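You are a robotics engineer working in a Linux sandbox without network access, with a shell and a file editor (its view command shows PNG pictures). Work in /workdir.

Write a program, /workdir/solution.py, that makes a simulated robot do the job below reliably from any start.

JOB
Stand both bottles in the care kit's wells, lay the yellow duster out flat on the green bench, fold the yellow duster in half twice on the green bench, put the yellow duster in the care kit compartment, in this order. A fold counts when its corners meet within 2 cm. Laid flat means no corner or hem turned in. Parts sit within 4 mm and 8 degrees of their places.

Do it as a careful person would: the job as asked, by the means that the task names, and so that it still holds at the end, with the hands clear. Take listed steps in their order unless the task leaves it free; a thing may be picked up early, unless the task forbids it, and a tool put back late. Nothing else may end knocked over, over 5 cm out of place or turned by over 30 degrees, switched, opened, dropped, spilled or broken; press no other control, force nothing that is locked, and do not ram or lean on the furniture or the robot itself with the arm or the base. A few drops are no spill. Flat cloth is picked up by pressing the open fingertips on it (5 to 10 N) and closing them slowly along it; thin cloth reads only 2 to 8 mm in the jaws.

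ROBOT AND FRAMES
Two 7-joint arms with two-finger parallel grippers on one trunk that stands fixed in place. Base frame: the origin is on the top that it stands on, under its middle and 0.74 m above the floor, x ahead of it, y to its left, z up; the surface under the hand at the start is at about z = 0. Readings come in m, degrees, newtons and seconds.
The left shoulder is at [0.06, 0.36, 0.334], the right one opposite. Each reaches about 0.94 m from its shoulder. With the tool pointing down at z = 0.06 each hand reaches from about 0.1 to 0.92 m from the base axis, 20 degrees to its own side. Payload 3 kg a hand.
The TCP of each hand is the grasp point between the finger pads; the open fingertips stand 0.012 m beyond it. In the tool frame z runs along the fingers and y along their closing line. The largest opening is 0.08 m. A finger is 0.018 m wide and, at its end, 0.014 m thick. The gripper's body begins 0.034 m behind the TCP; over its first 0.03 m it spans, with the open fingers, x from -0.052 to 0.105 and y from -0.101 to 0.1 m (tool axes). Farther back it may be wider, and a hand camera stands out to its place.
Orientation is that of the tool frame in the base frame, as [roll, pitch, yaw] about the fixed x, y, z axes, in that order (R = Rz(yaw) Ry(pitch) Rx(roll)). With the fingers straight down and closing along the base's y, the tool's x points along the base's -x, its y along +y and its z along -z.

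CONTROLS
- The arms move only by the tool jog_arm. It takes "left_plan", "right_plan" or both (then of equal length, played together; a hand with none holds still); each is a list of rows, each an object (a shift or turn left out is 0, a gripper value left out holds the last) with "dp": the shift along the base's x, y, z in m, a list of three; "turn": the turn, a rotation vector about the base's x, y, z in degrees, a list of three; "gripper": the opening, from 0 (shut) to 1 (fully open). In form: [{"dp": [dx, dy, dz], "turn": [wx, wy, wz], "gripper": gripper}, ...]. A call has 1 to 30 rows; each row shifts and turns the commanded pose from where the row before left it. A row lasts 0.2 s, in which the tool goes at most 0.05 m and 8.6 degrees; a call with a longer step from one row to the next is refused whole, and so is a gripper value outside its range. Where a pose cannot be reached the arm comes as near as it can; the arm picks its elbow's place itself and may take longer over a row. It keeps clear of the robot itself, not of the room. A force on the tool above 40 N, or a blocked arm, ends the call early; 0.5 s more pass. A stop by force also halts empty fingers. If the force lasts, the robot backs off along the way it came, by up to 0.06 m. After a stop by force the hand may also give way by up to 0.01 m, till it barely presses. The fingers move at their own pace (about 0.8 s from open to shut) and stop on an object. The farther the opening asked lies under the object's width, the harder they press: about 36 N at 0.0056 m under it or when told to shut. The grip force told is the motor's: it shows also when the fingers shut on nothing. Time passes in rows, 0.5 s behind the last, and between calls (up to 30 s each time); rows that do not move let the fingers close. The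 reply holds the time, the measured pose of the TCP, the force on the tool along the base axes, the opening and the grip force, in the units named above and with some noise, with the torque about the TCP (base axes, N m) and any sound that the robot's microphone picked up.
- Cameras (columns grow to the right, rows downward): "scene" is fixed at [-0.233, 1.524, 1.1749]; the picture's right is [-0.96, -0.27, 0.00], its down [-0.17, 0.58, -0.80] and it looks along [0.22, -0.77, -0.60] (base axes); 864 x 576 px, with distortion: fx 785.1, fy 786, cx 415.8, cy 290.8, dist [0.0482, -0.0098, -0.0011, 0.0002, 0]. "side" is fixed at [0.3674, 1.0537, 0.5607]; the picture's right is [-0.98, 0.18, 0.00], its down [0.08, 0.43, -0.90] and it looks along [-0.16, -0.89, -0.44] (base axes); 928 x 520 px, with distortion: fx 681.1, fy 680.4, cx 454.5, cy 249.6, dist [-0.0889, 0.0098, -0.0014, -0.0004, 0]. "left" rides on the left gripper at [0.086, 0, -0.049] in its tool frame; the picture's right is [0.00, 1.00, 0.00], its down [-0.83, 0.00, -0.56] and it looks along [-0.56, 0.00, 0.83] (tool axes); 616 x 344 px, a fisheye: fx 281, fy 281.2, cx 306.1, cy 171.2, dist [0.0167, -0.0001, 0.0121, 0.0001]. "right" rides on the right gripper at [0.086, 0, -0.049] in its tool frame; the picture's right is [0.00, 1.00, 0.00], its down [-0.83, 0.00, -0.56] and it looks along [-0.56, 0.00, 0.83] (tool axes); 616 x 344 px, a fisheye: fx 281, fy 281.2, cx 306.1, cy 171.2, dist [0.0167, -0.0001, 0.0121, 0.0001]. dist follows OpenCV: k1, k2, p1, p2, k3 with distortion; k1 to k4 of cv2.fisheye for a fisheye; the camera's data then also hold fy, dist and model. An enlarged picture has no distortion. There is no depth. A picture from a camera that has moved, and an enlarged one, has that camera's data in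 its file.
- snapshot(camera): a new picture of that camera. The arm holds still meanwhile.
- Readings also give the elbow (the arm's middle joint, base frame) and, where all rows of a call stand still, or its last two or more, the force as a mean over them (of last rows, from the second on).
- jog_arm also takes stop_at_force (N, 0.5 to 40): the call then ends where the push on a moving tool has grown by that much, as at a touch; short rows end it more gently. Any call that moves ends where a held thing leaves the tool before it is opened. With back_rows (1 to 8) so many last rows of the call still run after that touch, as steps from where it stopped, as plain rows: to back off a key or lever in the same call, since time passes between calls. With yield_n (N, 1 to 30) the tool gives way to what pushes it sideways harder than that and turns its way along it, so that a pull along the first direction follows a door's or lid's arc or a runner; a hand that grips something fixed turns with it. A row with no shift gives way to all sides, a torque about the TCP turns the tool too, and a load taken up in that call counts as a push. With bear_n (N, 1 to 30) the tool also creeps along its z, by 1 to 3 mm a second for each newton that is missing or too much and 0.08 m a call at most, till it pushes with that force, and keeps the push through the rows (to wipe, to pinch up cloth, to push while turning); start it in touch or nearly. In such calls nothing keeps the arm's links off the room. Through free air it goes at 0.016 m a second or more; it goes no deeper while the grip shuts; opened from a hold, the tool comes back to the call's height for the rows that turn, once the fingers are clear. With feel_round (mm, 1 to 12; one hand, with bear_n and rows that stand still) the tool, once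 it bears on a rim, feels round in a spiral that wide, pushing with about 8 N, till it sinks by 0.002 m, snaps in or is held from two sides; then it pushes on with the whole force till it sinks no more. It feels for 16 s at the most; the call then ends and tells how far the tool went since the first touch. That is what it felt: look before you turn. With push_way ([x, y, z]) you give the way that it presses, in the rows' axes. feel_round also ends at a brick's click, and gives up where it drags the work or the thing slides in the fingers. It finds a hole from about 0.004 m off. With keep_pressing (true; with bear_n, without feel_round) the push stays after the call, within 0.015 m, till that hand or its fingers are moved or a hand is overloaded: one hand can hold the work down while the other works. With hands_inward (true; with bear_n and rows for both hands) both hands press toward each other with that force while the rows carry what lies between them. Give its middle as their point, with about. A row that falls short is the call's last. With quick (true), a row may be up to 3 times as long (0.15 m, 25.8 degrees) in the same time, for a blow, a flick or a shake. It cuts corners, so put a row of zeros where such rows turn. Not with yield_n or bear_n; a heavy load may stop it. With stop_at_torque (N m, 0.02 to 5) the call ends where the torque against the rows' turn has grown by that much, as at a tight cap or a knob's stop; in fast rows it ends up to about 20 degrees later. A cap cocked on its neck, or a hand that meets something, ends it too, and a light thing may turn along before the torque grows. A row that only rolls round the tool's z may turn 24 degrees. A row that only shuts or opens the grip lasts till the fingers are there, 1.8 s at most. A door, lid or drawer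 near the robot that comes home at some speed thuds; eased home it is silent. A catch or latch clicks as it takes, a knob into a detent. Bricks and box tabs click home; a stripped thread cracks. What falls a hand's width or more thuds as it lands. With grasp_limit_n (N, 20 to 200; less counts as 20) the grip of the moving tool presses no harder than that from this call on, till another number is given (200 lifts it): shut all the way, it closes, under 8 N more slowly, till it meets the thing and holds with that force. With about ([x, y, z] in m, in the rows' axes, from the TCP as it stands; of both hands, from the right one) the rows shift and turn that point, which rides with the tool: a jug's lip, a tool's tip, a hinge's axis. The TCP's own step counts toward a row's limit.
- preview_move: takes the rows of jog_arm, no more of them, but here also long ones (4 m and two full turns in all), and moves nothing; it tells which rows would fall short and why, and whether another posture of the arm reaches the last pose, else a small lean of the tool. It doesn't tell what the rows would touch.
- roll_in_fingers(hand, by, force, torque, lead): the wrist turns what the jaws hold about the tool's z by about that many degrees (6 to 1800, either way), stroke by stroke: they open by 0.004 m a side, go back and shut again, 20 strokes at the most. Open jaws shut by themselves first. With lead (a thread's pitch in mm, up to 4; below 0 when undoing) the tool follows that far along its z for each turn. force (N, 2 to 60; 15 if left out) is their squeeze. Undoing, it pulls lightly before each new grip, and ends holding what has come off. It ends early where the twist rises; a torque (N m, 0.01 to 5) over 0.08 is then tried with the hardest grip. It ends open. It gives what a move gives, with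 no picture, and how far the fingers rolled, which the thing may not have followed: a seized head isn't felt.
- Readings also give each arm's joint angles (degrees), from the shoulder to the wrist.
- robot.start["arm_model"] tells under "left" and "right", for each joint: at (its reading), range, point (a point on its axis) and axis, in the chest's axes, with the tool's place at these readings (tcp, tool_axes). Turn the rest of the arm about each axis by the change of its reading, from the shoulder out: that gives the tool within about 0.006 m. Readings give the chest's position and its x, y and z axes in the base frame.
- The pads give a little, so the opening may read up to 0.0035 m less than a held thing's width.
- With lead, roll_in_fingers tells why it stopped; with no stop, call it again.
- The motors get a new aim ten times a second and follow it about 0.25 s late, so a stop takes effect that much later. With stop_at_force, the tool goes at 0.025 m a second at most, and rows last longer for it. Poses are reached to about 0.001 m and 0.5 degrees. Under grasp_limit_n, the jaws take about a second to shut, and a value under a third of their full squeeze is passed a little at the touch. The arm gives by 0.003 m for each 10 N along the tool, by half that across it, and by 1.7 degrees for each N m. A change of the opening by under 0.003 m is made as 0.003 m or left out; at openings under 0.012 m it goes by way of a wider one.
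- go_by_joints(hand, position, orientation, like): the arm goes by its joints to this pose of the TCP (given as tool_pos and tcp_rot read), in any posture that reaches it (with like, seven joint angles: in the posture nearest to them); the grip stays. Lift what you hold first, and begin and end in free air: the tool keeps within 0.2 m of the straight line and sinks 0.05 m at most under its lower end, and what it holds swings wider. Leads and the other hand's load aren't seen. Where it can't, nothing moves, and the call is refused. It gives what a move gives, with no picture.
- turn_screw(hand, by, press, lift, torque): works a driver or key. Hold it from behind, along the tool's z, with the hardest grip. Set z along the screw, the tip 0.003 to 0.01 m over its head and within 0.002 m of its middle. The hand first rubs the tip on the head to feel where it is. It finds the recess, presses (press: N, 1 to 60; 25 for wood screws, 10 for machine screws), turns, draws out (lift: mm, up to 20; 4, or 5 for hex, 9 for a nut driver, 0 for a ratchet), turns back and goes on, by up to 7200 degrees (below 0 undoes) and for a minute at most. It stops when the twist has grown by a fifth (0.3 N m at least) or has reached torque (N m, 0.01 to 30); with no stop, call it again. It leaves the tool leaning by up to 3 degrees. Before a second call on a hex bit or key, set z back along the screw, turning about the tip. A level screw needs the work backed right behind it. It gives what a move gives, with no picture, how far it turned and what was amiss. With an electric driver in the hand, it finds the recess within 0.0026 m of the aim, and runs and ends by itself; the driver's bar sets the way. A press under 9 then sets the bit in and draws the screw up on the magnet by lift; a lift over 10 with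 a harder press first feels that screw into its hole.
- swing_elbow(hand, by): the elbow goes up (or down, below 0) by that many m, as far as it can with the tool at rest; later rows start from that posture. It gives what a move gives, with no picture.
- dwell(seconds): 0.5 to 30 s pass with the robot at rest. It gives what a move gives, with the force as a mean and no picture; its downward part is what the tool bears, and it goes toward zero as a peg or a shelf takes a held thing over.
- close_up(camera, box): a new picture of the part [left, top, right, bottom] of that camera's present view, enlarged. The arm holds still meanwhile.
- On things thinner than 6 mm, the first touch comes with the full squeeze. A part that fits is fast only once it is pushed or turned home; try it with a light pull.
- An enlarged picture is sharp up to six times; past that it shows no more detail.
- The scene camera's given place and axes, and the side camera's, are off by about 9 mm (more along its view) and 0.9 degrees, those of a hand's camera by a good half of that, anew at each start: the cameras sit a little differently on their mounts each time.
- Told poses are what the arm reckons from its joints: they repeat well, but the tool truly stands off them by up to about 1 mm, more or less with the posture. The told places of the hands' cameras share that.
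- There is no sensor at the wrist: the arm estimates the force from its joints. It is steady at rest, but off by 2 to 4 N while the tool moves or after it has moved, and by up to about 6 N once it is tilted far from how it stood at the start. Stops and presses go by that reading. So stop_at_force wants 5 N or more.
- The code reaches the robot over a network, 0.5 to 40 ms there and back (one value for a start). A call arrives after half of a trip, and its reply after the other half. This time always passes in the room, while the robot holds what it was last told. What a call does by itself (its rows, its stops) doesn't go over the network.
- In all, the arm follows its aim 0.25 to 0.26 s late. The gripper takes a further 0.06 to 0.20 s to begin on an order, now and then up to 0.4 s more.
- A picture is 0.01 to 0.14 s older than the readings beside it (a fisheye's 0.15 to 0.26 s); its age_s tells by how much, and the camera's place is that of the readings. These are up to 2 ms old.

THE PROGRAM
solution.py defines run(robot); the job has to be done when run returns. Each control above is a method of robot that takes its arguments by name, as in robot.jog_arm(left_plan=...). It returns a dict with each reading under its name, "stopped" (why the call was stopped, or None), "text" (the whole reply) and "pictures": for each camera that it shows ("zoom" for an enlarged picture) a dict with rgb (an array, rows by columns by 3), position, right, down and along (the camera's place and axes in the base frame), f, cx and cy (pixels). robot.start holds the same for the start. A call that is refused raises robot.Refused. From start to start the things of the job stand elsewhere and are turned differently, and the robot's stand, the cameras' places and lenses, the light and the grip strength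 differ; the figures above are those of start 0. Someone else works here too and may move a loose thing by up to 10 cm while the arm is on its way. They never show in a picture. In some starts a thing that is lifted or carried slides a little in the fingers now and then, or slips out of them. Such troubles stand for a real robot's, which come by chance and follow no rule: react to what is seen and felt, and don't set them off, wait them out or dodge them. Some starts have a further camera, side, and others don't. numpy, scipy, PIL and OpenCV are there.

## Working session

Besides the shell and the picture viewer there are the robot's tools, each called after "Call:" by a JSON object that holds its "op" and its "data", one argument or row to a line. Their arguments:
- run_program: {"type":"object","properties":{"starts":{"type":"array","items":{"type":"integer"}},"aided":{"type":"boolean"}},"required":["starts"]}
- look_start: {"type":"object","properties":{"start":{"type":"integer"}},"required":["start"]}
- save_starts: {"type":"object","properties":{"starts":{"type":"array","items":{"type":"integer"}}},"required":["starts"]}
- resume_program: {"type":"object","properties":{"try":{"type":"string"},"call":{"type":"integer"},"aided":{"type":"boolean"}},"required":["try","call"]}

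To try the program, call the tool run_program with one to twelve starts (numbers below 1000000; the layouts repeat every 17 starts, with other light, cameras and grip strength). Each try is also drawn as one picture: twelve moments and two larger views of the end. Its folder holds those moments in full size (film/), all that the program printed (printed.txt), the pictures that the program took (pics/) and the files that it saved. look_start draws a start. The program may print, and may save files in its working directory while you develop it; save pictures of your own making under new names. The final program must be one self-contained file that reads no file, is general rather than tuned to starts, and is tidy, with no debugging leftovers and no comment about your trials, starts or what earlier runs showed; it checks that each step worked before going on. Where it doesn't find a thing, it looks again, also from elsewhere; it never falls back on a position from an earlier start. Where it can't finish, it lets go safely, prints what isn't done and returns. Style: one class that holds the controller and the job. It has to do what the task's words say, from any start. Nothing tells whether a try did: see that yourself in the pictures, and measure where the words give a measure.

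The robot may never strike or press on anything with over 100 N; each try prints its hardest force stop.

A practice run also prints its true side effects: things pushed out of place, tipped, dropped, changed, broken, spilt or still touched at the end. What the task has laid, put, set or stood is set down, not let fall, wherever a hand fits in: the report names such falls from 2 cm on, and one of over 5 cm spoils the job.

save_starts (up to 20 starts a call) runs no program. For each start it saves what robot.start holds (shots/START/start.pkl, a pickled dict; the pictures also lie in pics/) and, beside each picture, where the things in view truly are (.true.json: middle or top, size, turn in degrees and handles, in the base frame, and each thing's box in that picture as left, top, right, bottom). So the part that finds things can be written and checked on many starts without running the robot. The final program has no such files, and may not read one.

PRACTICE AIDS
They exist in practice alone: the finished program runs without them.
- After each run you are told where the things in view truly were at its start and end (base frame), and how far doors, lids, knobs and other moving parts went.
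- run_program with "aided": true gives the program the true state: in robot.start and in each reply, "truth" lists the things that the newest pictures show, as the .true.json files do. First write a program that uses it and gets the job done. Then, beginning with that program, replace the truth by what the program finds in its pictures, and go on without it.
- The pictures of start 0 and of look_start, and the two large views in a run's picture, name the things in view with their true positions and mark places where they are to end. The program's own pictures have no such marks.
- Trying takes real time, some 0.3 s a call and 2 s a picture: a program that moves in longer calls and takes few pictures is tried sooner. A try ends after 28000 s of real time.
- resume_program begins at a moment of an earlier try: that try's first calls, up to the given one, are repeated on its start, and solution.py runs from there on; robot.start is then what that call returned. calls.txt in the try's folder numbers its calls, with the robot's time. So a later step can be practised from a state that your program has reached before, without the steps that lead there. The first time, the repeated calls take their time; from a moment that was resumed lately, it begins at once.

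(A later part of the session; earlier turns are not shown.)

View /workdir/tmp/a.png

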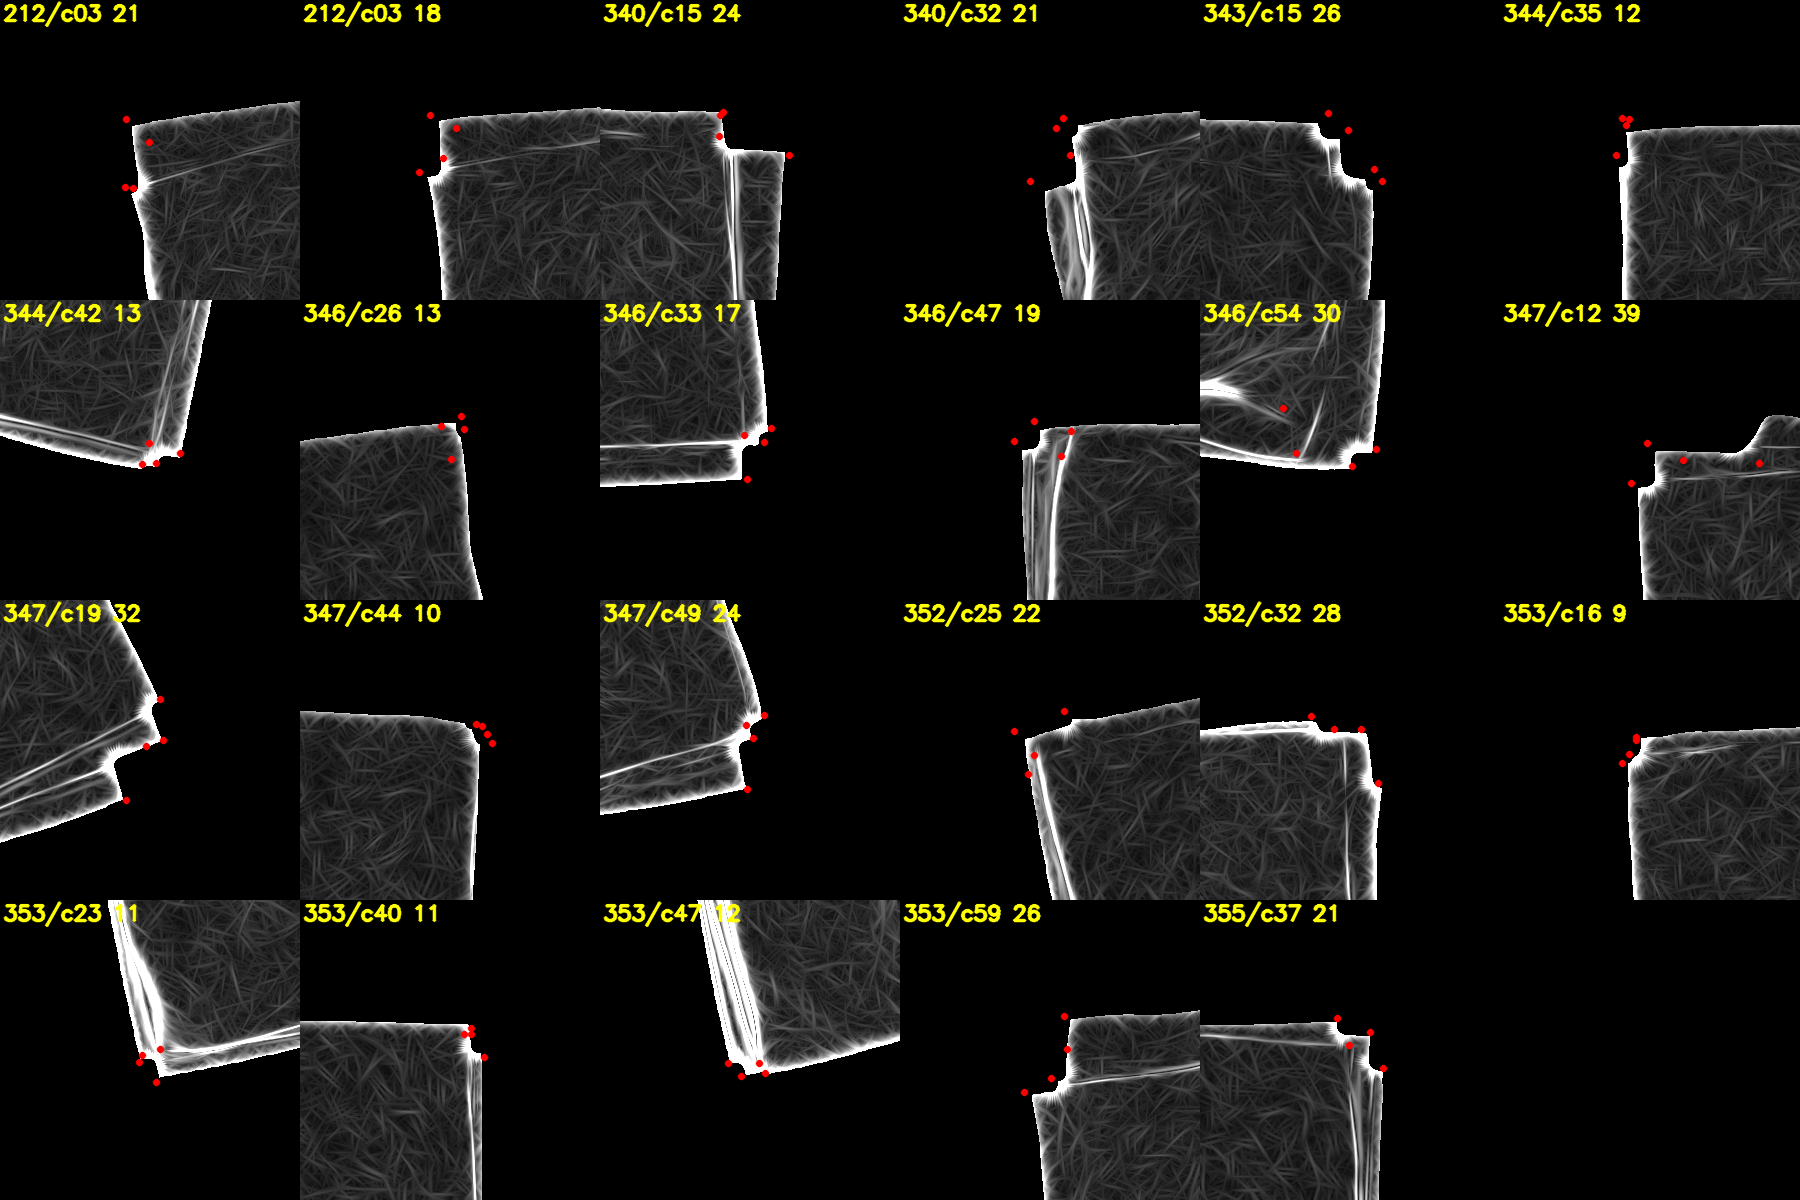

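```bash
cd /workdir; cat src/30_seeing.py
```

```text
    # ------------------------------------------------------------------ seeing

    def picture(self, hand, target=None, width=360):
        """An enlarged view, so many pixels of the hand's camera wide, around a point if one is given."""
        camera = self.robot.start['pictures'][hand]
        size = np.array(camera['rgb'].shape[1::-1])
        middle = size * [0.5, 0.39]
        if target is not None:
            pose = self.measured(hand)
            rotation = rotation_of(pose)
            middle = pixels_of(dict(camera, place=pose[:3] + rotation.apply(CAMERA_MOUNT),
                                    axes=rotation.apply(CAMERA_AXES).T), target)
        middle = np.clip(middle, [width / 2, 40], size - [width / 2, 40])
        half = np.minimum(width / 2, np.minimum(middle, size - middle))
        box = [int(value) for value in (*(middle - half), *(middle + half))]
        view = self.robot.close_up(camera=hand, box=box)['pictures']['zoom']
        view = self.placed(dict(view, hand=hand), self.camera_error[hand])
        self.add_colours(view)
        self.hide_fingers(view)
        return view

    @staticmethod
    def placed(view, error):
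        """The view with its camera's place and axes corrected by the mounting error."""
        axes = np.array([view['right'], view['down'], view['along']], float).T
        return dict(view, place=np.array(view['position']) + axes @ error[:3],
                    axes=axes @ Rotation.from_rotvec(error[3:]).as_matrix())

    def add_colours(self, view):
        """Adds log redness, blueness and brightness, each measured against the green bench."""
        red, green, blue = np.moveaxis(np.log(blurred(view['rgb'], 0.8) + 4), 2, 0)
        colours = np.dstack([red - green, blue - green, green])
        lit = colours[::3, ::3].reshape(-1, 3)
        lit = lit[(lit[:, 2] > np.log(35)) & (lit[:, 1] < 0.05)]
        known = self.bench_colour.get(view['hand'])
        limit = np.percentile(lit[:, 0], 5) + 0.12 if known is None else known[0] + 0.12
        bench = lit[lit[:, 0] < limit]
        if known is None or len(bench) > 3000:
            self.bench_colour[view['hand']] = np.median(bench, axis=0)
        view['red'], view['blue'], view['light'] = np.moveaxis(colours - self.bench_colour[view['hand']], 2, 0)
        view['bench'] = (view['red'] < 0.14) & (np.abs(view['blue']) < 0.17) & (view['light'] > -1.2)
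        view['yellow'] = (view['blue'] < -0.33) & (view['red'] > 0.15)
        smooth = blurred(view['rgb'], 0.8) / np.exp(self.bench_colour[view['hand']][2])
        view['smooth'] = np.dstack([smooth, np.ones(smooth.shape[:2])]).astype(np.float32)

    def hide_fingers(self, view):
        """Marks the part of a view that the hand's own fingers may cover."""
        pose = self.measured(view['hand'])
        half = self.state[view['hand'] + '_opening'] / 2
        hidden = np.zeros(view['bench'].shape, np.uint8)
        for side in (-1, 1):
            corners = grid([-0.012, 0.012], side * (half + np.array([-0.002, 0.018])), [-0.04, 0.014])
            corners[:, 1] += side * 0.012 * (corners[:, 2] < 0) * (np.abs(corners[:, 1]) > half + 0.01)
            pixels = pixels_of(view, pose[:3] + rotation_of(pose).apply(corners))
            cv2.fillConvexPoly(hidden, cv2.convexHull(np.clip(pixels, -5000, 5000).astype(np.int32)), 1)
        view['hidden'] = hidden > 0
        view['smooth'][view['hidden'], 3] = 0

    def calibrate(self, views):
        """Finds how the hand cameras truly sit, so that the bench's grain agrees between views."""
        patch, search = 36, 12
        grains = []
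        for view in views:
            grain = top_view(view, blurred(view['light'], 0.8), MAP_ORIGIN, MAP_SHAPE, MAP_CELL)
            bench = top_view(view, view['bench'], MAP_ORIGIN, MAP_SHAPE, MAP_CELL) > 0.99
            bench = cv2.erode(bench.astype(np.uint8), disc(4)).astype(np.float32)
            grain = (grain - blurred(grain * bench, 3.5) / np.maximum(blurred(bench, 3.5), 1e-3)) * bench
            grains.append((np.clip(grain, -0.04, 0.04), cv2.blur(bench, (patch, patch), anchor=(0, 0)) > 0.85))
        matches = []
        for a, b in itertools.combinations(range(len(views)), 2):
            pairs = []
            for row, column in np.argwhere((grains[a][1] & grains[b][1])[::14, ::14]) * 14:
                around = grains[b][0][max(row - search, 0):row + patch + search,
                                      max(column - search, 0):column + patch + search]
                if around.shape != (patch + 2 * search,) * 2:
                    continue
                scores = cv2.matchTemplate(around, grains[a][0][row:row + patch, column:column + patch],
                                           cv2.TM_CCOEFF_NORMED)
                peak = peak_of(scores)
                if peak is not None and scores.max() > 0.33:
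                    middle = np.array([row, column]) + (patch - 1) / 2
                    pairs.append([middle, middle + peak - search])
            if len(pairs) > 3:
                points = np.pad(MAP_ORIGIN + MAP_CELL * np.array(pairs), ((0, 0), (0, 0), (0, 1)))
                matches.append([(views[i], pixels_of(views[i], points[:, k])) for k, i in enumerate((a, b))])
        spread = np.tile([0.003] * 3 + [0.005] * 3, 2)

        def misfit(scaled):
            error = dict(zip(HANDS, (scaled * spread).reshape(2, 6)))
            gaps = [np.subtract(*(on_level(self.placed(view, error[view['hand']]), pixels, 0.0)
                                  for view, pixels in match)).ravel() for match in matches]
            return np.concatenate([*gaps, scaled * 0.001])

        scaled = np.zeros(12)
        for tolerance in (0.004, 0.001):
            scaled = least_squares(misfit, scaled, loss='cauchy', f_scale=tolerance, diff_step=1e-3).x
        self.camera_error = dict(zip(HANDS, (scaled * spread).reshape(2, 6)))
        return [self.placed(view, self.camera_error[view['hand']]) for view in views]

    def kit_outline(self, cell):
        """The kit and a margin around it, as a polygon on the map in cells of this size."""
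        outline = self.on_kit(SQUARE * (KIT_HALF + 0.02))
        return np.rint((outline - MAP_ORIGIN) / cell)[:, ::-1].astype(np.int32)

    def map_bench(self, views):
        """Adds the bench that these views show to the map of free room."""
        for view in views:
            seen = top_view(view, view['bench'], MAP_ORIGIN, MAP_SHAPE, MAP_CELL) > 0.5
            self.free |= cv2.morphologyEx(seen.astype(np.uint8), cv2.MORPH_OPEN, disc(3))
        for place, _ in self.bottles.values():
            cv2.circle(self.free, np.rint((place - MAP_ORIGIN) / MAP_CELL)[::-1].astype(int).tolist(), 25, 1, -1)
        self.free |= cv2.dilate(max((self.cloth_mask(view, MAP_CELL) for view in views), key=np.sum), disc(3))
        _, parts, stats, _ = cv2.connectedComponentsWithStats(self.free)
        bench = parts == 1 + np.argmax(stats[1:, cv2.CC_STAT_AREA])
        self.walls = (MAP_ORIGIN[0] + MAP_CELL * np.flatnonzero(bench.sum(axis=1) > 40)[-1] - 0.008,
                      MAP_ORIGIN[1] + MAP_CELL * np.flatnonzero(bench.sum(axis=0) > 40)[0] + 0.008)
        free = (bench & ~self.overhang).astype(np.uint8)
        if self.kit is not None:
            cv2.fillPoly(free, [self.kit_outline(MAP_CELL)], 1)
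        free = cv2.morphologyEx(free, cv2.MORPH_CLOSE, disc(4))
        self.room = cv2.distanceTransform(free, cv2.DIST_L2, 5) * MAP_CELL

    def map_overhangs(self, views):
        """Marks the brush's red handle, which juts out over bench that is seen to be free."""
        votes = sum(top_view(view, view['red'] > 0.66, MAP_ORIGIN, MAP_SHAPE, MAP_CELL, HANDLE_HEIGHT) for view in views)
        votes[:round((self.walls[0] - 0.13 - MAP_ORIGIN[0]) / MAP_CELL)] = 0
        self.overhang = cv2.dilate((votes > 2.5).astype(np.uint8), disc(2)) > 0

    def cloth_mask(self, view, cell):
        """The duster's silhouette on the map, in cells of this size."""
        shape = np.rint(np.array(MAP_SHAPE) * MAP_CELL / cell).astype(int)
        yellow = top_view(view, view['yellow'], MAP_ORIGIN, shape, cell, 0.002) > 0.5
        bench = top_view(view, view['bench'], MAP_ORIGIN, shape, cell, 0.002) > 0.5
        if self.kit is not None:
            bench = cv2.fillPoly(bench.astype(np.uint8), [self.kit_outline(cell)], 1)
        count, parts, stats, _ = cv2.connectedComponentsWithStats(yellow.astype(np.uint8))
        mask = np.zeros(shape, np.uint8)
        for part in 1 + np.argsort(-stats[1:, cv2.CC_STAT_AREA])[:min(count - 1, 4)]:
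            piece = (parts == part).astype(np.uint8)
            rim = cv2.dilate(piece, disc(round(0.01 / cell))) > cv2.dilate(piece, disc(round(0.004 / cell)))
            if piece.sum() * cell ** 2 > 0.004 and bench[rim].mean() > 0.4:
                outlines, _ = cv2.findContours(piece, cv2.RETR_EXTERNAL, cv2.CHAIN_APPROX_NONE)
                return cv2.drawContours(mask, outlines, -1, 1, -1)
        return mask

    def find_kit(self, views):
        """The kit's (x, y, yaw) from its colours and then its edges, or None; once known, it is sought nearby."""
        cell, shape = 2 * MAP_CELL, np.array(MAP_SHAPE) // 2
        body, floor = np.zeros((2, *shape), np.float32)
        for view in views:
            red = (view['red'] > 0.6) & (view['blue'] > -0.02) & ~view['hidden']
            wood = (view['red'] > 0.28) & (view['light'] < 0.3) & ~view['yellow'] & ~view['hidden']
            levels = [top_view(view, 1.0 * (red | wood) - view['bench'], MAP_ORIGIN, shape, cell, z) for z in (0, KIT_TOP)]
            body += np.min(levels, axis=0)
            floor += top_view(view, red, MAP_ORIGIN, shape, cell, KIT_TOP / 2)
        places = MAP_ORIGIN + cell * grid(*map(np.arange, shape)).reshape(*shape, 2)
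        offsets = cell * grid(*[np.arange(-50, 51)] * 2).reshape(101, 101, 2)
        yaws, away = np.arange(0.0, 360, 3), np.zeros(shape)
        if self.kit is not None:
            yaws, away = self.kit[2] + np.arange(-39.0, 40, 3), np.linalg.norm(places - self.kit[:2], axis=2)
        found = []
        for yaw in yaws:
            local = turned(offsets, -yaw)
            outside = (np.abs(local) - KIT_HALF).max(axis=2)
            inside = np.all(np.abs(local - COMPARTMENT_MIDDLE) < COMPARTMENT_HALF, axis=2)
            kernels = (2.0 * (outside < 0) - (outside < 0.03), 2.0 * inside - (outside < 0))
            scores = sum(cv2.filter2D(np.clip(image, -1, 1), -1, kernel) for image, kernel in zip((body, floor), kernels))
            scores = scores * cell ** 2 - 0.01 * away - (away > 0.15)
            found.append((scores.max(), *places.reshape(-1, 2)[np.argmax(scores)], wrapped(yaw)))
        score, *kit = max(found)
        if score < (0.06 if self.kit is None else 0.008):
            return None
        views = sorted(views, key=lambda view: np.linalg.norm(view['place'][:2] - kit[:2]))[:4]
        fits = [self.fit_kit(views, np.array(kit), 0.003)]
        if self.kit is not None and np.linalg.norm(self.kit[:2] - kit[:2]) < 0.02:
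            edges, strength = self.fit_kit(views, self.kit, 0.001)
            fits.append((edges, 1.15 * strength))
        log('   kit score', score, np.array(kit), fits)
        return max(fits, key=lambda fit: fit[1])[0]

    def follow_kit(self, views):
        """Updates where the kit and the bottles in it stand. Returns whether it was seen."""
        kit = self.find_kit(views)
        if kit is not None:
            self.kit = kit
            self.bottles.update({name: (self.on_kit(BOTTLES[name]['well']), floor)
                                 for name, (_, floor) in self.bottles.items() if floor})
        return kit is not None

    @staticmethod
    def fit_kit(views, start, step):
        """Moves the kit's model onto the edges in these views."""
        ring = np.array([heading(angle) for angle in range(0, 360, 15)])
        outlines = []
        for view in views:
            camera = turned(view['place'][:2] - start[:2], -start[2])
            points = [raised(bottle['well'] + ring * (bottle['radius'] + 0.001), KIT_TOP) for bottle in BOTTLES.values()]
            normals = [ring, ring]
            for normal in np.array([[1, 0], [0, 1], [-1, 0], [0, -1]]):
                line = (normal + np.outer(np.linspace(-0.9, 0.9, 16), across(normal))) * KIT_HALF
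                points.append(raised(line, KIT_TOP if camera @ normal < np.abs(normal) @ KIT_HALF else 0.0))
                normals.append(np.tile(normal, (16, 1)))
            outlines.append((np.concatenate(points), raised(turned(np.concatenate(normals), start[2]), 0.0)))

        def score(candidates, gap):
            total = 0
            for view, (points, normals) in zip(views, outlines):
                places = np.array([kit[:2] + turned(points[:, :2], kit[2]) for kit in candidates])
                total = total + edge_strength(view, raised(places, points[:, 2]), normals, gap)
            return total / len(views)

        return climbed(score, start, (step, step, step * 400))

    @staticmethod
    def bottle_likeness(view, bottle, places, floor):
        """How well (0 to 1) the colours in a view fit this bottle standing at each place."""
        neutral = (view['red'] > 0.05) & (view['red'] < 0.45) & (view['blue'] > -0.12) & ~view['hidden']
        toward = view['place'][:2] - places
        toward /= np.linalg.norm(toward, axis=1, keepdims=True) + 1e-9

        def mean_of(image, radius, z, angles):
            points = np.stack([places + radius * turned(toward, angle) for angle in angles], axis=1)
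            return sampled(view, image.astype(np.float32), raised(points, floor + z)).mean(axis=1)

        cap = (0.006, bottle['height'] - 0.002, range(0, 360, 60))
        shoulder = (0.7 * bottle['radius'] + 0.3 * CAP_RADIUS, bottle['height'] - CAP_HEIGHT - 0.7 * SHOULDER_HEIGHT,
                    range(-75, 76, 30))
        likeness = mean_of(neutral, *cap) * mean_of(neutral if bottle['white'] else view['yellow'], *shoulder)
        cap_light = mean_of(view['light'], *cap)
        if not bottle['white']:
            return likeness * (cap_light < 0.4)
        return (likeness * mean_of(view['light'] > 0.15, *shoulder)
                * np.clip((mean_of(view['light'], *shoulder) - cap_light) / 0.4, 0, 1))

    def find_bottle(self, views, name, near=None, floor=0.0):
        """Where this bottle stands, or None; near limits the search to the reach of a nudge."""
        bottle = BOTTLES[name]
        if near is None:
            places = grid(np.arange(0.1, self.walls[0], 0.003), np.arange(self.walls[1], 0.15, 0.003))
        else:
            places = near + grid(*[np.arange(-0.13, 0.13, 0.002)] * 2)
        likeness = np.array([self.bottle_likeness(view, bottle, places, floor) for view in views])
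        best = np.argmax(likeness.sum(axis=0))
        witnesses = [view for view, like in zip(views, likeness[:, best]) if like > 0.5]
        if len(witnesses) < min(2, len(views)):
            return None
        fits = [self.fit_bottle(witnesses, bottle, places[best], floor)]
        if near is not None and np.linalg.norm(places[best] - near) < 0.025:
            place, strength = self.fit_bottle(witnesses, bottle, near, floor)
            fits.append((place, 1.15 * strength))
        log('   bottle fits', near, fits)
        return max(fits, key=lambda fit: fit[1])[0]

    @staticmethod
    def fit_bottle(views, bottle, start, floor):
        """Moves a standing bottle's model onto the edges in these views."""
        outlines = []
        top, radius = bottle['height'], bottle['radius']
        for view in views:
            toward = view['place'][:2] - start
            points, normals = [], []
            for size, low, high in ((radius, 0.03, top - CAP_HEIGHT - SHOULDER_HEIGHT), (CAP_RADIUS, top - CAP_HEIGHT, top)):
                tangent = np.degrees(np.arccos(min(size / np.linalg.norm(toward), 1)))
                for side, z in itertools.product((-1, 1), np.linspace(low, high, 10)):
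                    normals.append(heading(bearing(toward) + side * tangent))
                    points.append([*(size * normals[-1]), floor + z])
            for size, z, facing in ((CAP_RADIUS, top - 0.0005, 180), (CAP_RADIUS, top - CAP_HEIGHT, 0),
                                    (radius, bottle['label'][1], 0)):
                for angle in np.linspace(-70, 70, 14):
                    normals.append(heading(bearing(toward) + facing + angle))
                    points.append([*(size * normals[-1]), floor + z])
            outlines.append((np.array(points), raised(normals, 0.0)))

        def score(candidates, gap):
            return np.mean([edge_strength(view, raised(candidates, 0.0)[:, None] + points, normals, gap)
                            for view, (points, normals) in zip(views, outlines)], axis=0)

        return climbed(score, start, (0.0015, 0.0015))

    def survey(self):
        """Looks over the bench from several poses with both hands, calibrates, and finds the things."""
        views = []
        for shift in ((0, 0, 0), (-0.04, 0.06, 0.03)):
            for *place, yaw, pitch, roll in SURVEY:
                x, y, z = np.add(place, shift)
                self.move({hand: pose_of((x, side * y), z, side * yaw, pitch, side * roll) for hand, side in SIDE.items()},
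                          {'rows': 1})
                views += [self.picture(hand) for hand in HANDS]
            views = self.calibrate(views)
            self.map_bench(views)
            self.map_overhangs(views)
            self.kit = self.find_kit(views)
            if self.kit is not None:
                break
        else:
            raise Trouble('the care kit is not to be seen')
        for name in BOTTLES:
            place = self.find_bottle(views, name)
            if place is not None:
                self.bottles[name] = (place, 0.0)
        self.map_bench(views)

    def look_at(self, hand, target, distance=0.3, yaw=None, width=300, slant=0):
        """Takes a picture of a point from about that far, from a pose that is free and close by.

        The camera looks down, or slants by so many degrees toward the heading of its yaw.
        """
        options = grid(np.arange(-180, 181, 15), np.array([5, 15, 26, 36, 46]) - slant, [-20, 0, 20], [distance, distance * 1.12])
        poses = np.column_stack([np.zeros((len(options), 3)), options[:, :3], np.full(len(options), FULL_OPENING)])
        sight = np.array([-np.sin(np.radians(28)), 0, np.cos(np.radians(28))])
        poses[:, :3] = target - rotation_of(poses).apply(CAMERA_MOUNT + options[:, 3:] * sight)
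        aside = {OTHER[hand]: self.resting(OTHER[hand])}
        cost = (np.abs(poses[:, 3] - (self.aim[hand][3] if yaw is None else yaw)) / (90 if yaw is None else 30)
                + np.hypot(poses[:, 4] + slant - 26, poses[:, 5]) / 20 + options[:, 3] / distance
                + 300 * np.maximum(0.012 - self.pair_margins({hand: poses, **aside}), 0))
        self.travel({hand: poses[np.argmin(cost)]})
        return self.picture(hand, target, width)

    def check_kit(self):
        """Looks at the kit again, since it may have been moved; from elsewhere too, if it isn't seen."""
        views = []
        for yaw, distance in ((None, 0.4), (45, 0.46), (-45, 0.46)):
            views.append(self.look_at(RIGHT, raised(self.kit[:2], KIT_TOP), distance, yaw, 340))
            if self.follow_kit(views):
                return self.map_bench(views)
        raise Trouble('the care kit is not to be seen')
```

```bash
cd /workdir; cat src/40_bottles.py; cat dev/debug.py | head -120; cat dev/e_all.py
```

```text
    # ------------------------------------------------------------------ bottles

    def plan_bottle(self, name):
        """The hand, and its poses at the bottle's cap and in the well, for carrying it upright."""
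        bottle, (place, floor) = BOTTLES[name], self.bottles[name]
        well, grip = self.on_kit(bottle['well']), bottle['height'] - 0.004
        others, self.bottles = self.bottles, {key: spot for key, spot in self.bottles.items() if key != name}
        yaws, plans = np.arange(-180.0, 181.0, 10.0), []
        for hand, pitch in itertools.product(HANDS, range(-40, 65, 10)):
            picks = np.array([pose_of(place, floor + grip, yaw, pitch, opening=0.06) for yaw in yaws])
            drops = np.array([pose_of(well, KIT_FLOOR + grip, yaw, pitch, opening=0.04) for yaw in yaws])
            lacks = [np.maximum(0.011 - np.min([self.margins(hand, stage) for stage in (
                poses, changed(poses, z=poses[0, 2] + 0.04), drawn_back(poses, 0.05))], axis=0), 0)
                for poses in (picks, drops)]
            cost = (300 * np.add.outer(*lacks) + np.abs(np.subtract.outer(yaws, yaws)) / 150
                    + np.abs(yaws - self.aim[hand][3])[:, None] / 200 + abs(pitch) / (40 if pitch > 0 else 25)
                    + (1.5 if hand == LEFT else 0))
            pick, drop = np.unravel_index(np.argmin(cost), cost.shape)
            plans.append((cost.min(), hand, picks[pick], drops[drop]))
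        self.bottles = others
        return min(plans, key=lambda plan: plan[0])[1:]

    def take_bottle(self, name):
        """Grips the bottle by its cap. Returns the hand and its poses here and in the well, or None."""
        hand, pick, drop = self.plan_bottle(name)
        if not self.travel({hand: changed(drawn_back(pick, 0.05), opening=FULL_OPENING)}):
            return None
        place, floor = self.bottles.pop(name)
        seen = self.find_bottle([self.picture(hand, pick[:3] - [0, 0, 0.03], 260)], name, place, floor)
        if seen is None:
            return None
        if np.linalg.norm(seen - place) > 0.015:
            self.bottles[name] = (seen, floor)
            return None
        pick = changed(pick, xy=seen)
        if self.move({hand: drawn_back(pick, 0.035)}, {hand: pick, 'step': 0.02}, {'rows': 1}):
            self.move({hand: changed(pick, opening=0.03)}, {hand: changed(pick, opening=0.0)}, {'rows': 1})
        if self.holds_cap(hand):
            return hand, pick, drop
        self.let_go(hand, 0.06)
        return None

    def holds_cap(self, hand):
        return abs(self.state[hand + '_opening'] - 2 * CAP_RADIUS) < 0.005 and self.aim[hand][6] == 0

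    def let_go(self, hand, opening):
        """Opens the jaws where they are and draws the hand back."""
        self.load.pop(hand, None)
        pose = changed(self.aim[hand], opening=opening)
        self.move({hand: pose}, {hand: drawn_back(pose, 0.05), 'step': 0.025}, {'rows': 1})

    def set_in_well(self, hand, name, drop):
        """Carries the held bottle low to its well and eases it in. Returns whether it went in."""
        bottle, seated = BOTTLES[name], drop[2]
        self.load[hand] = np.array([[0, 0, -depth, bottle['radius']]
                                    for depth in (0.03, 0.055, bottle['height'] - bottle['radius'] - 0.006)])
        over = changed(drop, z=seated + KIT_TOP - KIT_FLOOR + 0.008, opening=0.0)
        for _ in range(4):
            aside = changed(over, xy=over[:2] + (0.035 + 0.0004 * max(over[4], 0)) * heading(over[3]))
            if not self.carry(hand, aside if self.margins(hand, aside)[0] > 0 else over):
                return False
            self.follow_kit([self.picture(hand, raised(over[:2], KIT_TOP), 320)])
            log('RES kit', self.kit)
            expected, over = over, changed(over, xy=self.on_kit(bottle['well']))
            if np.linalg.norm(over - expected) < 0.008:
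                break
            turns = np.arange(-90.0, 91, 10)
            poses = changed(np.tile(over, (len(turns), 1)), yaw=over[3] + turns)
            lack = np.maximum(0.011 - np.minimum(self.margins(hand, poses), self.margins(hand, changed(poses, z=seated))), 0)
            over = poses[np.argmin(300 * lack + np.abs(turns) / 150)]
        self.move({hand: over}, {'rows': 1})
        self.move({hand: changed(over, z=seated - 0.002)}, step=0.005, stop_at_force=6)
        log('RES first', name, self.aim[hand][2] - seated, over)
        for width in (4, 12):
            if self.aim[hand][2] > seated + 0.012 and self.holds_cap(hand):
                self.move({hand: self.aim[hand], 'rows': 2}, bear_n=10, feel_round=width, push_way=[0, 0, -1])
                log('RES felt', name, self.aim[hand][2] - seated, self.aim[hand][:2] - over[:2])
        return self.aim[hand][2] < seated + 0.012

    def set_back(self, hand, pick):
        """Stands the held bottle where it was taken from."""
        self.carry(hand, changed(pick, z=self.aim[hand][2] + 0.01, opening=0.0))
        self.move({hand: changed(self.aim[hand], z=pick[2] - 0.003)}, step=0.005, stop_at_force=6)

    def look_for_bottle(self, name, near):
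        """Looks for a bottle from above where it last was, then from elsewhere."""
        views = []
        for target, yaw in ((near, None), (near, 60), (self.kit[:2], 0), ((0.42, -0.15), 0)):
            views.append(self.look_at(RIGHT, raised(target, 0.05), 0.33, yaw, 360))
            place = self.find_bottle(views[-2:], name, near if len(views) < 3 else None)
            if place is not None:
                self.bottles[name] = (place, 0.0)
                return
        raise Trouble('the ' + name + ' is not to be seen standing')

    def stands_in_well(self, name, view):
        """Whether a view shows the bottle standing in its well; it is then known to be there."""
        well = self.on_kit(BOTTLES[name]['well'])
        place = self.find_bottle([view], name, well, KIT_FLOOR)
        log('RES check', name, None if place is None else place - well)
        if place is None or np.linalg.norm(place - well) > 0.007:
            return False
        self.bottles[name] = (well, KIT_FLOOR)
        return True

    def stow_bottle(self, name):
        """Stands a bottle in its well, and sees that it stands there."""
        bottle, last = BOTTLES[name], np.array([0.45, -0.3])
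        for _ in range(6):
            if name not in self.bottles:
                self.look_for_bottle(name, last)
            last = self.bottles[name][0]
            held = self.take_bottle(name)
            if not held:
                continue
            hand, pick, drop = held
            if not self.set_in_well(hand, name, drop) and self.holds_cap(hand):
                self.set_back(hand, pick)
            last = self.aim[hand][:2]
            self.let_go(hand, 0.04)
            well = self.on_kit(bottle['well'])
            if np.linalg.norm(last - well) < 0.02 and self.stands_in_well(name, self.picture(hand, raised(well, 0.07), 260)):
                return
        raise Trouble('the ' + name + ' is not in its well')

    def check_bottles(self):
        """Sees that both bottles stand in their wells, from several sides if need be."""
        doubted = list(BOTTLES)
        for yaw in (None, 50, -50, 0):
            view = self.look_at(RIGHT, raised(self.on_kit((0.08, 0)), 0.06), 0.3, yaw, 300)
            self.follow_kit([view])
            doubted = [name for name in doubted if not self.stands_in_well(name, view)]
            if not doubted:
                return
        raise Trouble('the ' + ' and the '.join(doubted) + ' cannot be seen standing in the care kit')


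# ======================= development only =======================
import time, pickle
np.set_printoptions(precision=3, suppress=True, linewidth=220)
LOG = open('log.txt', 'w')
def log(*a):
    print(*a, file=LOG, flush=True)

class TimeUp(Exception): pass
class Spy:
    def __init__(self, robot):
        self.last = 0; self.r = robot; self.start = robot.start; self.Refused = robot.Refused
        self.t0 = time.time(); self.n = 0; self.truth = {}; self.note(robot.start)
        self.id = STARTS.get(tuple(robot.start['left_tool_pos']), int(robot.start['left_tool_pos'][0] * 1e4) % 100 + 100)
    def note(self, s):
        for t in s.get('truth') or []:
            was = self.truth.get(t['name'])
            if was and any(k in t['name'] for k in ('kit', 'bottle', 'brush', ' tin')) and 'centre' in t and np.linalg.norm(np.subtract(t['centre'], was['centre'])) > 0.003:
                log('RES MOVED', t['name'], was['centre'], t['centre'], t.get('tilt'))
            self.truth[t['name']] = t
            if t['name'] == 'yellow duster' and t['own_corners'] != getattr(self, 'last', 0) and s.get('pictures'):
                self.last = t['own_corners']
                C = np.array(t['own_corners'])
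                log('   truth', t['own_corners'], 'open', t['lies_open'], 'top', t['top_z'], 'sides', np.linalg.norm(C - np.roll(C, -1, 0), axis=1))
    def __getattr__(self, name):
        f = getattr(self.r, name)
        def call(**kw):
            s = f(**kw); self.n += 1
            head = f"  #{self.n} {name} rt={time.time()-self.t0:.0f} t={s.get('clock')}"
            if name == 'jog_arm':
                extra = [l for l in s['text'].split('\n') if not l.startswith(('clock', 'left_', 'right_', 'chest', 'left joints', 'right joints', 'stop'))]
                for h in HANDS:
                    if h + '_plan' in kw:
                        head += f" | {h[0]}{len(kw[h+'_plan'])} {s[h+'_tool_pos']} F={s[h+'_wrist_force']} o={s[h+'_opening']} g={s[h+'_finger_force']}"
                if s['stopped'] or extra: head += f"\n  !! {s['stopped']} {extra} q={s['left_joint angles']} {s['right_joint angles']}"
            log(head); self.note(s)
            return s
        return call

LIMIT = 1700
import sys
_see = Job.see_duster
def see_duster(self):
    self.duster = _see(self)
    return self.duster
Job.see_duster = see_duster
NAMES = dict(hang_out='hang', spread='hem', tug='tug', turn_out='wipe', fold_once='fold1', fold_again='fold2', slide='slide', draw_in='drag')
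def note(self, poses=None, cost=0, what=None):
    duster = self.duster
    frame = sys._getframe()
    while what is None:
        frame = frame.f_back; what = NAMES.get(frame.f_code.co_name)
        if what == 'hem' and frame.f_locals['inward'] is None: what = 'tips'
        if what == 'hem' and frame.f_back.f_code.co_name == 'unfold': what = 'unfold'
    self.count = getattr(self, 'count', 0) + 1
    if what in ('F1', 'F2', 'WAY', 'IN') and 'yellow duster' in self.robot.truth:
        C = np.array(self.robot.truth['yellow duster']['own_corners']); D = np.linalg.norm(C[:, None] - C, axis=2) * 1000
        log('RES RESULT', what, np.round([D[0, 1], D[2, 3], D[1, 2], D[3, 0], D[0, 2], D[1, 3]]))
    v = duster['view']; mid = duster['middle']; cell = 0.001; o = mid - 0.24
    im = np.clip(top_view(v, v['rgb'], o, (480, 480), cell, 0.002), 0, 255).astype(np.uint8)[..., ::-1].copy()
    px = lambda p: tuple(int(round(t)) for t in ((np.asarray(p)[:2] - o) / cell)[::-1])
    T = self.robot.truth.get('yellow duster')
    if T:
        for c in T['own_corners']: cv2.circle(im, px(c), 5, (0, 0, 255), 1, cv2.LINE_AA)
    for h, p in (poses or {}).items():
        u = heading(p[3] + 90) * p[6] / 2
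        cv2.line(im, px(p[:2] - u), px(p[:2] + u), (255, 0, 0) if h == LEFT else (255, 0, 255), 2, cv2.LINE_AA)
    cv2.putText(im, f"{self.robot.id}.{self.count} {what} a={duster['area']:.2f} T={T['lies_open'] if T else '-'}", (3, 470), 0, 0.8, (255, 255, 255), 2, cv2.LINE_AA)
    cv2.imwrite(f'n{self.count:02d}.jpg', im)
    log('RES note', self.count, what, round(cost, 1), round(duster['area'], 3), T['lies_open'] if T else '', 'call', self.robot.n, 'rt', round(time.time() - self.robot.t0))
    keep = {k: v[k] for k in v if k not in ('red', 'blue', 'light', 'bench', 'yellow', 'smooth', 'shading')}
    pickle.dump(dict(view=keep, truth=T, kit=self.kit, bottles=self.bottles, walls=self.walls, room=None if self.room is None else self.room.astype(np.float16), err=self.camera_error, bench=self.bench_colour, aim=self.aim, call=self.robot.n), open(f'n{self.count:02d}.pkl', 'wb'))
Job.note = note

def note_close(self, v, point, duster, tag='a'):
    self.closes = getattr(self, 'closes', 0) + 1
    keep = {k: v[k] for k in v if k not in ('red', 'blue', 'light', 'bench', 'yellow', 'smooth', 'shading')}
    kind = 'F1' if duster['size'][1] > 0.25 else 'F2'
    pickle.dump(dict(view=keep, truth=self.robot.truth.get('yellow duster'), point=point, frame=duster['frame'], bench=self.bench_colour), open(f'c{self.count:02d}_{kind}{tag}{self.closes}.pkl', 'wb'))
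    if kind == 'F2' and tag == 'a':
        inward = duster['middle'] - point
        v = self.look_at(LEFT if point[1] > 0 else RIGHT, raised(point, 0.005), 0.2, bearing(inward), 200, 42)
        self.note_close(v, point, duster, 'b')
Job.note_close = note_close

PATIENCE, ROUND_TIME = 3900, -5000
import traceback
def run(robot):
    j = Job(Spy(robot))
    try:
        j.survey()
        for name in BOTTLES:
            try: j.stow_bottle(name)
            except Trouble as t: log('RES trouble', t)
        while j.time_left() > 0:
            j.stow_duster()
            j.note(what='DONE')
            try: j.check_bottles()
            except Trouble as t: log('RES trouble', t)
    except Trouble as t: log('RES trouble', t)
    except Exception: log('RES crash', traceback.format_exc())
    j.drop_cloth()
    j.travel({})
```

```bash
cd /workdir; grep -l 'RES MOVED.*bottle.* \(8[0-9]\|9[0-9]\)$' runs/*/log.txt; grep -h 'RES MOVED.*bottle.* \(8[0-9]\|9[0-9]\)$' runs/*/log.txt | head; grep -l 'not to be seen standing' runs/*/log.txt runs/*/printed.txt; cat src/10_math.py | head -150
```

```text
runs/017_start12/log.txt
runs/017_start5/log.txt
runs/068_start0/log.txt
runs/076_start209/log.txt
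RES MOVED white polish bottle [0.463, -0.16, 0.057] [0.485, -0.386, 0.02] 90
RES MOVED white polish bottle [0.498, -0.243, 0.057] [0.426, -0.363, 0.02] 90
RES MOVED white polish bottle [0.426, -0.363, 0.02] [0.438, -0.372, 0.02] 90
RES MOVED white polish bottle [0.438, -0.372, 0.02] [0.412, -0.444, 0.02] 90
RES MOVED yellow oil bottle [0.476, -0.467, 0.079] [0.333, -0.451, 0.02] 90
RES MOVED yellow oil bottle [0.333, -0.451, 0.02] [0.262, -0.419, 0.02] 90
RES MOVED yellow oil bottle [0.594, -0.472, 0.049] [0.63, -0.469, 0.019] 86
RES MOVED yellow oil bottle [0.63, -0.469, 0.019] [0.62, -0.469, 0.015] 90
runs/068_start0/log.txt


def unit(vectors):
    return np.asarray(vectors, float) / np.maximum(np.linalg.norm(vectors, axis=-1, keepdims=True), 1e-9)


def dot(one, other):
    return np.sum(one * other, axis=-1)


def angle_between(one, other):
    return np.degrees(np.arccos(np.clip(dot(one, other), -1, 1)))


def heading(degrees):
    return np.array([np.cos(np.radians(degrees)), np.sin(np.radians(degrees))])


def bearing(vector):
    return float(np.degrees(np.arctan2(vector[1], vector[0])))


def across(vector):
    return np.array([-vector[1], vector[0]])


def wrapped(degrees, period=360.0):
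    return (degrees + period / 2) % period - period / 2


def turned(vectors, degrees):
    """Plane vectors turned about the vertical."""
    along = heading(degrees)
    return np.asarray(vectors, float) @ np.array([along, across(along)])


def raised(points, z):
    """Plane points at height z."""
    points = np.asarray(points, float)
    return np.concatenate([points, np.broadcast_to(z, points.shape[:-1])[..., None]], axis=-1)


def span_of(points):
    """The greatest distance between two of these points."""
    return np.linalg.norm(points[:, None] - points, axis=2).max(initial=0)


def grid(*axes):
    return np.stack(np.meshgrid(*axes, indexing='ij'), axis=-1).reshape(-1, len(axes))


def pose_of(xy, z, yaw=0.0, pitch=0.0, roll=0.0, opening=FULL_OPENING):
    return np.array([xy[0], xy[1], z, yaw, pitch, roll, opening], float)


def changed(pose, xy=None, z=None, yaw=None, pitch=None, roll=None, opening=None):
    pose = np.array(pose, float)
    for place, value in zip((slice(0, 2), 2, 3, 4, 5, 6), (xy, z, yaw, pitch, roll, opening)):
        if value is not None:
            pose[..., place] = value
    return pose


def shut(legs):
    return [{hand: changed(pose, opening=0.0) for hand, pose in leg.items()} for leg in legs]


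def rotation_of(pose):
    yaw, pitch, roll = np.moveaxis(pose[..., 3:6], -1, 0)
    turn = Rotation.from_rotvec(np.stack([0 * yaw, 0 * yaw, yaw], axis=-1), degrees=True)
    return turn * Rotation.from_rotvec(np.stack([-roll, pitch, 0 * yaw], axis=-1), degrees=True) * FINGERS_DOWN


def oriented(pose, rotation):
    """The pose with this orientation, and a yaw close to its own."""
    up = -rotation.apply([0, 0, 1])
    lean = unit(up[:2]) * np.degrees(np.arccos(np.clip(up[2], -1, 1)))
    upright = rotation_of(pose_of((0, 0), 0, 0, *lean)).inv() * rotation
    yaw = pose[3] + wrapped(-upright.as_rotvec(degrees=True)[2] - pose[3])
    return changed(pose, None, None, yaw, *turned(lean, -yaw))


def tipped(pose, toward, degrees):
    """The pose turned about its TCP so that the wrist goes toward a direction in the plane."""
    return oriented(pose, Rotation.from_rotvec(raised(across(toward), 0.0) * degrees, degrees=True) * rotation_of(pose))


def drawn_back(pose, distance):
    """The pose moved back along the fingers."""
    pose = np.array(pose, float)
    pose[..., :3] -= distance * rotation_of(pose).apply([0, 0, 1])
    return pose


def shoulder_of(hand):
    return np.array([0.06, 0.36 * SIDE[hand], 0.334])


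def enclosing_balls(hand, places, axes, openings, wrist, elbow):
    """Balls (x, y, z, radius) that enclose an arm in each of several postures."""
    local = np.repeat(HAND_BALLS[None, :, :3], len(places), axis=0)
    local[:, :2, 1] = np.outer(openings / 2 + 0.006, [-1, 1])
    links = [wrist + (elbow - wrist) * share for share in np.linspace(0, 1, 6)] + [(elbow + shoulder_of(hand)) / 2]
    centres = np.concatenate([places[:, None] + local @ axes.transpose(0, 2, 1), np.stack(links, axis=1)], axis=1)
    radii = np.concatenate([HAND_BALLS[:, 3], LINK_RADII])
    return np.concatenate([centres, np.broadcast_to(radii[:, None], centres.shape[:2] + (1,))], axis=2)


def arm_balls(hand, poses):
    """The arm's balls at each pose with the elbow up, how far (about m) its joints are from trouble,
    and by how many degrees its forearm is twisted."""
    poses = np.atleast_2d(poses)
    axes, shoulder = rotation_of(poses).as_matrix(), shoulder_of(hand)
    fingers = axes[:, :, 2]
    top = poses[:, :3] - HAND_LENGTH * fingers
    forearm = unit(top - shoulder - [0, 0, UPPER_ARM])
    for _ in range(3):
        hinge = unit(np.cross(forearm, fingers))
        wrist = top + WRIST_OFFSET * np.cross(hinge, fingers)
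        span, line = np.linalg.norm(wrist - shoulder, axis=1, keepdims=True), unit(wrist - shoulder)
        normal = unit(np.cross([0, 0, 1], line))
        foot = (UPPER_ARM ** 2 - FOREARM ** 2 + span ** 2) / (2 * span)
        elbow = shoulder + foot * line + np.sqrt(np.maximum(UPPER_ARM ** 2 - foot ** 2, 0)) * np.cross(line, normal)
        forearm = unit(wrist - elbow + FOREARM_KINK * np.cross(normal, wrist - elbow))
    rough = poses[:, 3] - np.degrees(np.arctan2(line[:, 1], line[:, 0]))
    turn = np.degrees(np.arctan2(dot(hinge, -axes[:, :, 0]), dot(hinge, axes[:, :, 1])))
    turn, bend = SIDE[hand] * (rough + wrapped(turn - rough)), angle_between(forearm, fingers)
    twist = angle_between(hinge, normal)
    degrees = np.min([turn + 195, 105 - turn, bend - 14, 165 - bend, 115 - twist], axis=0)
    slack = np.min([span[:, 0] - SPAN_RANGE[0], SPAN_RANGE[1] - span[:, 0], degrees / 500], axis=0)
    return enclosing_balls(hand, poses[:, :3], axes, poses[:, 6], wrist, elbow), slack, twist


def ball_gap(one, other):
    """The least distance between two sets of balls, for each pose."""
    apart = np.linalg.norm(one[..., :, None, :3] - other[..., None, :, :3], axis=-1)
    return (apart - one[..., :, None, 3] - other[..., None, :, 3]).min(axis=(-2, -1))


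def rays_of(view, pixels):
    """Directions, in the camera's axes, in which these pixels look."""
    pixels = np.asarray(pixels, float).reshape(-1, 2)
    flat = (pixels - [view['cx'], view['cy']]) / [view['f'], view.get('fy', view['f'])]
    if view.get('model') == 'fisheye':
        flat = cv2.fisheye.undistortPoints(flat[None], np.eye(3), np.array(view['dist'], float))[0]
    rays = np.column_stack([flat, np.ones(len(flat))])
    return rays / np.linalg.norm(rays, axis=1, keepdims=True)


def pixels_of(view, points):
```

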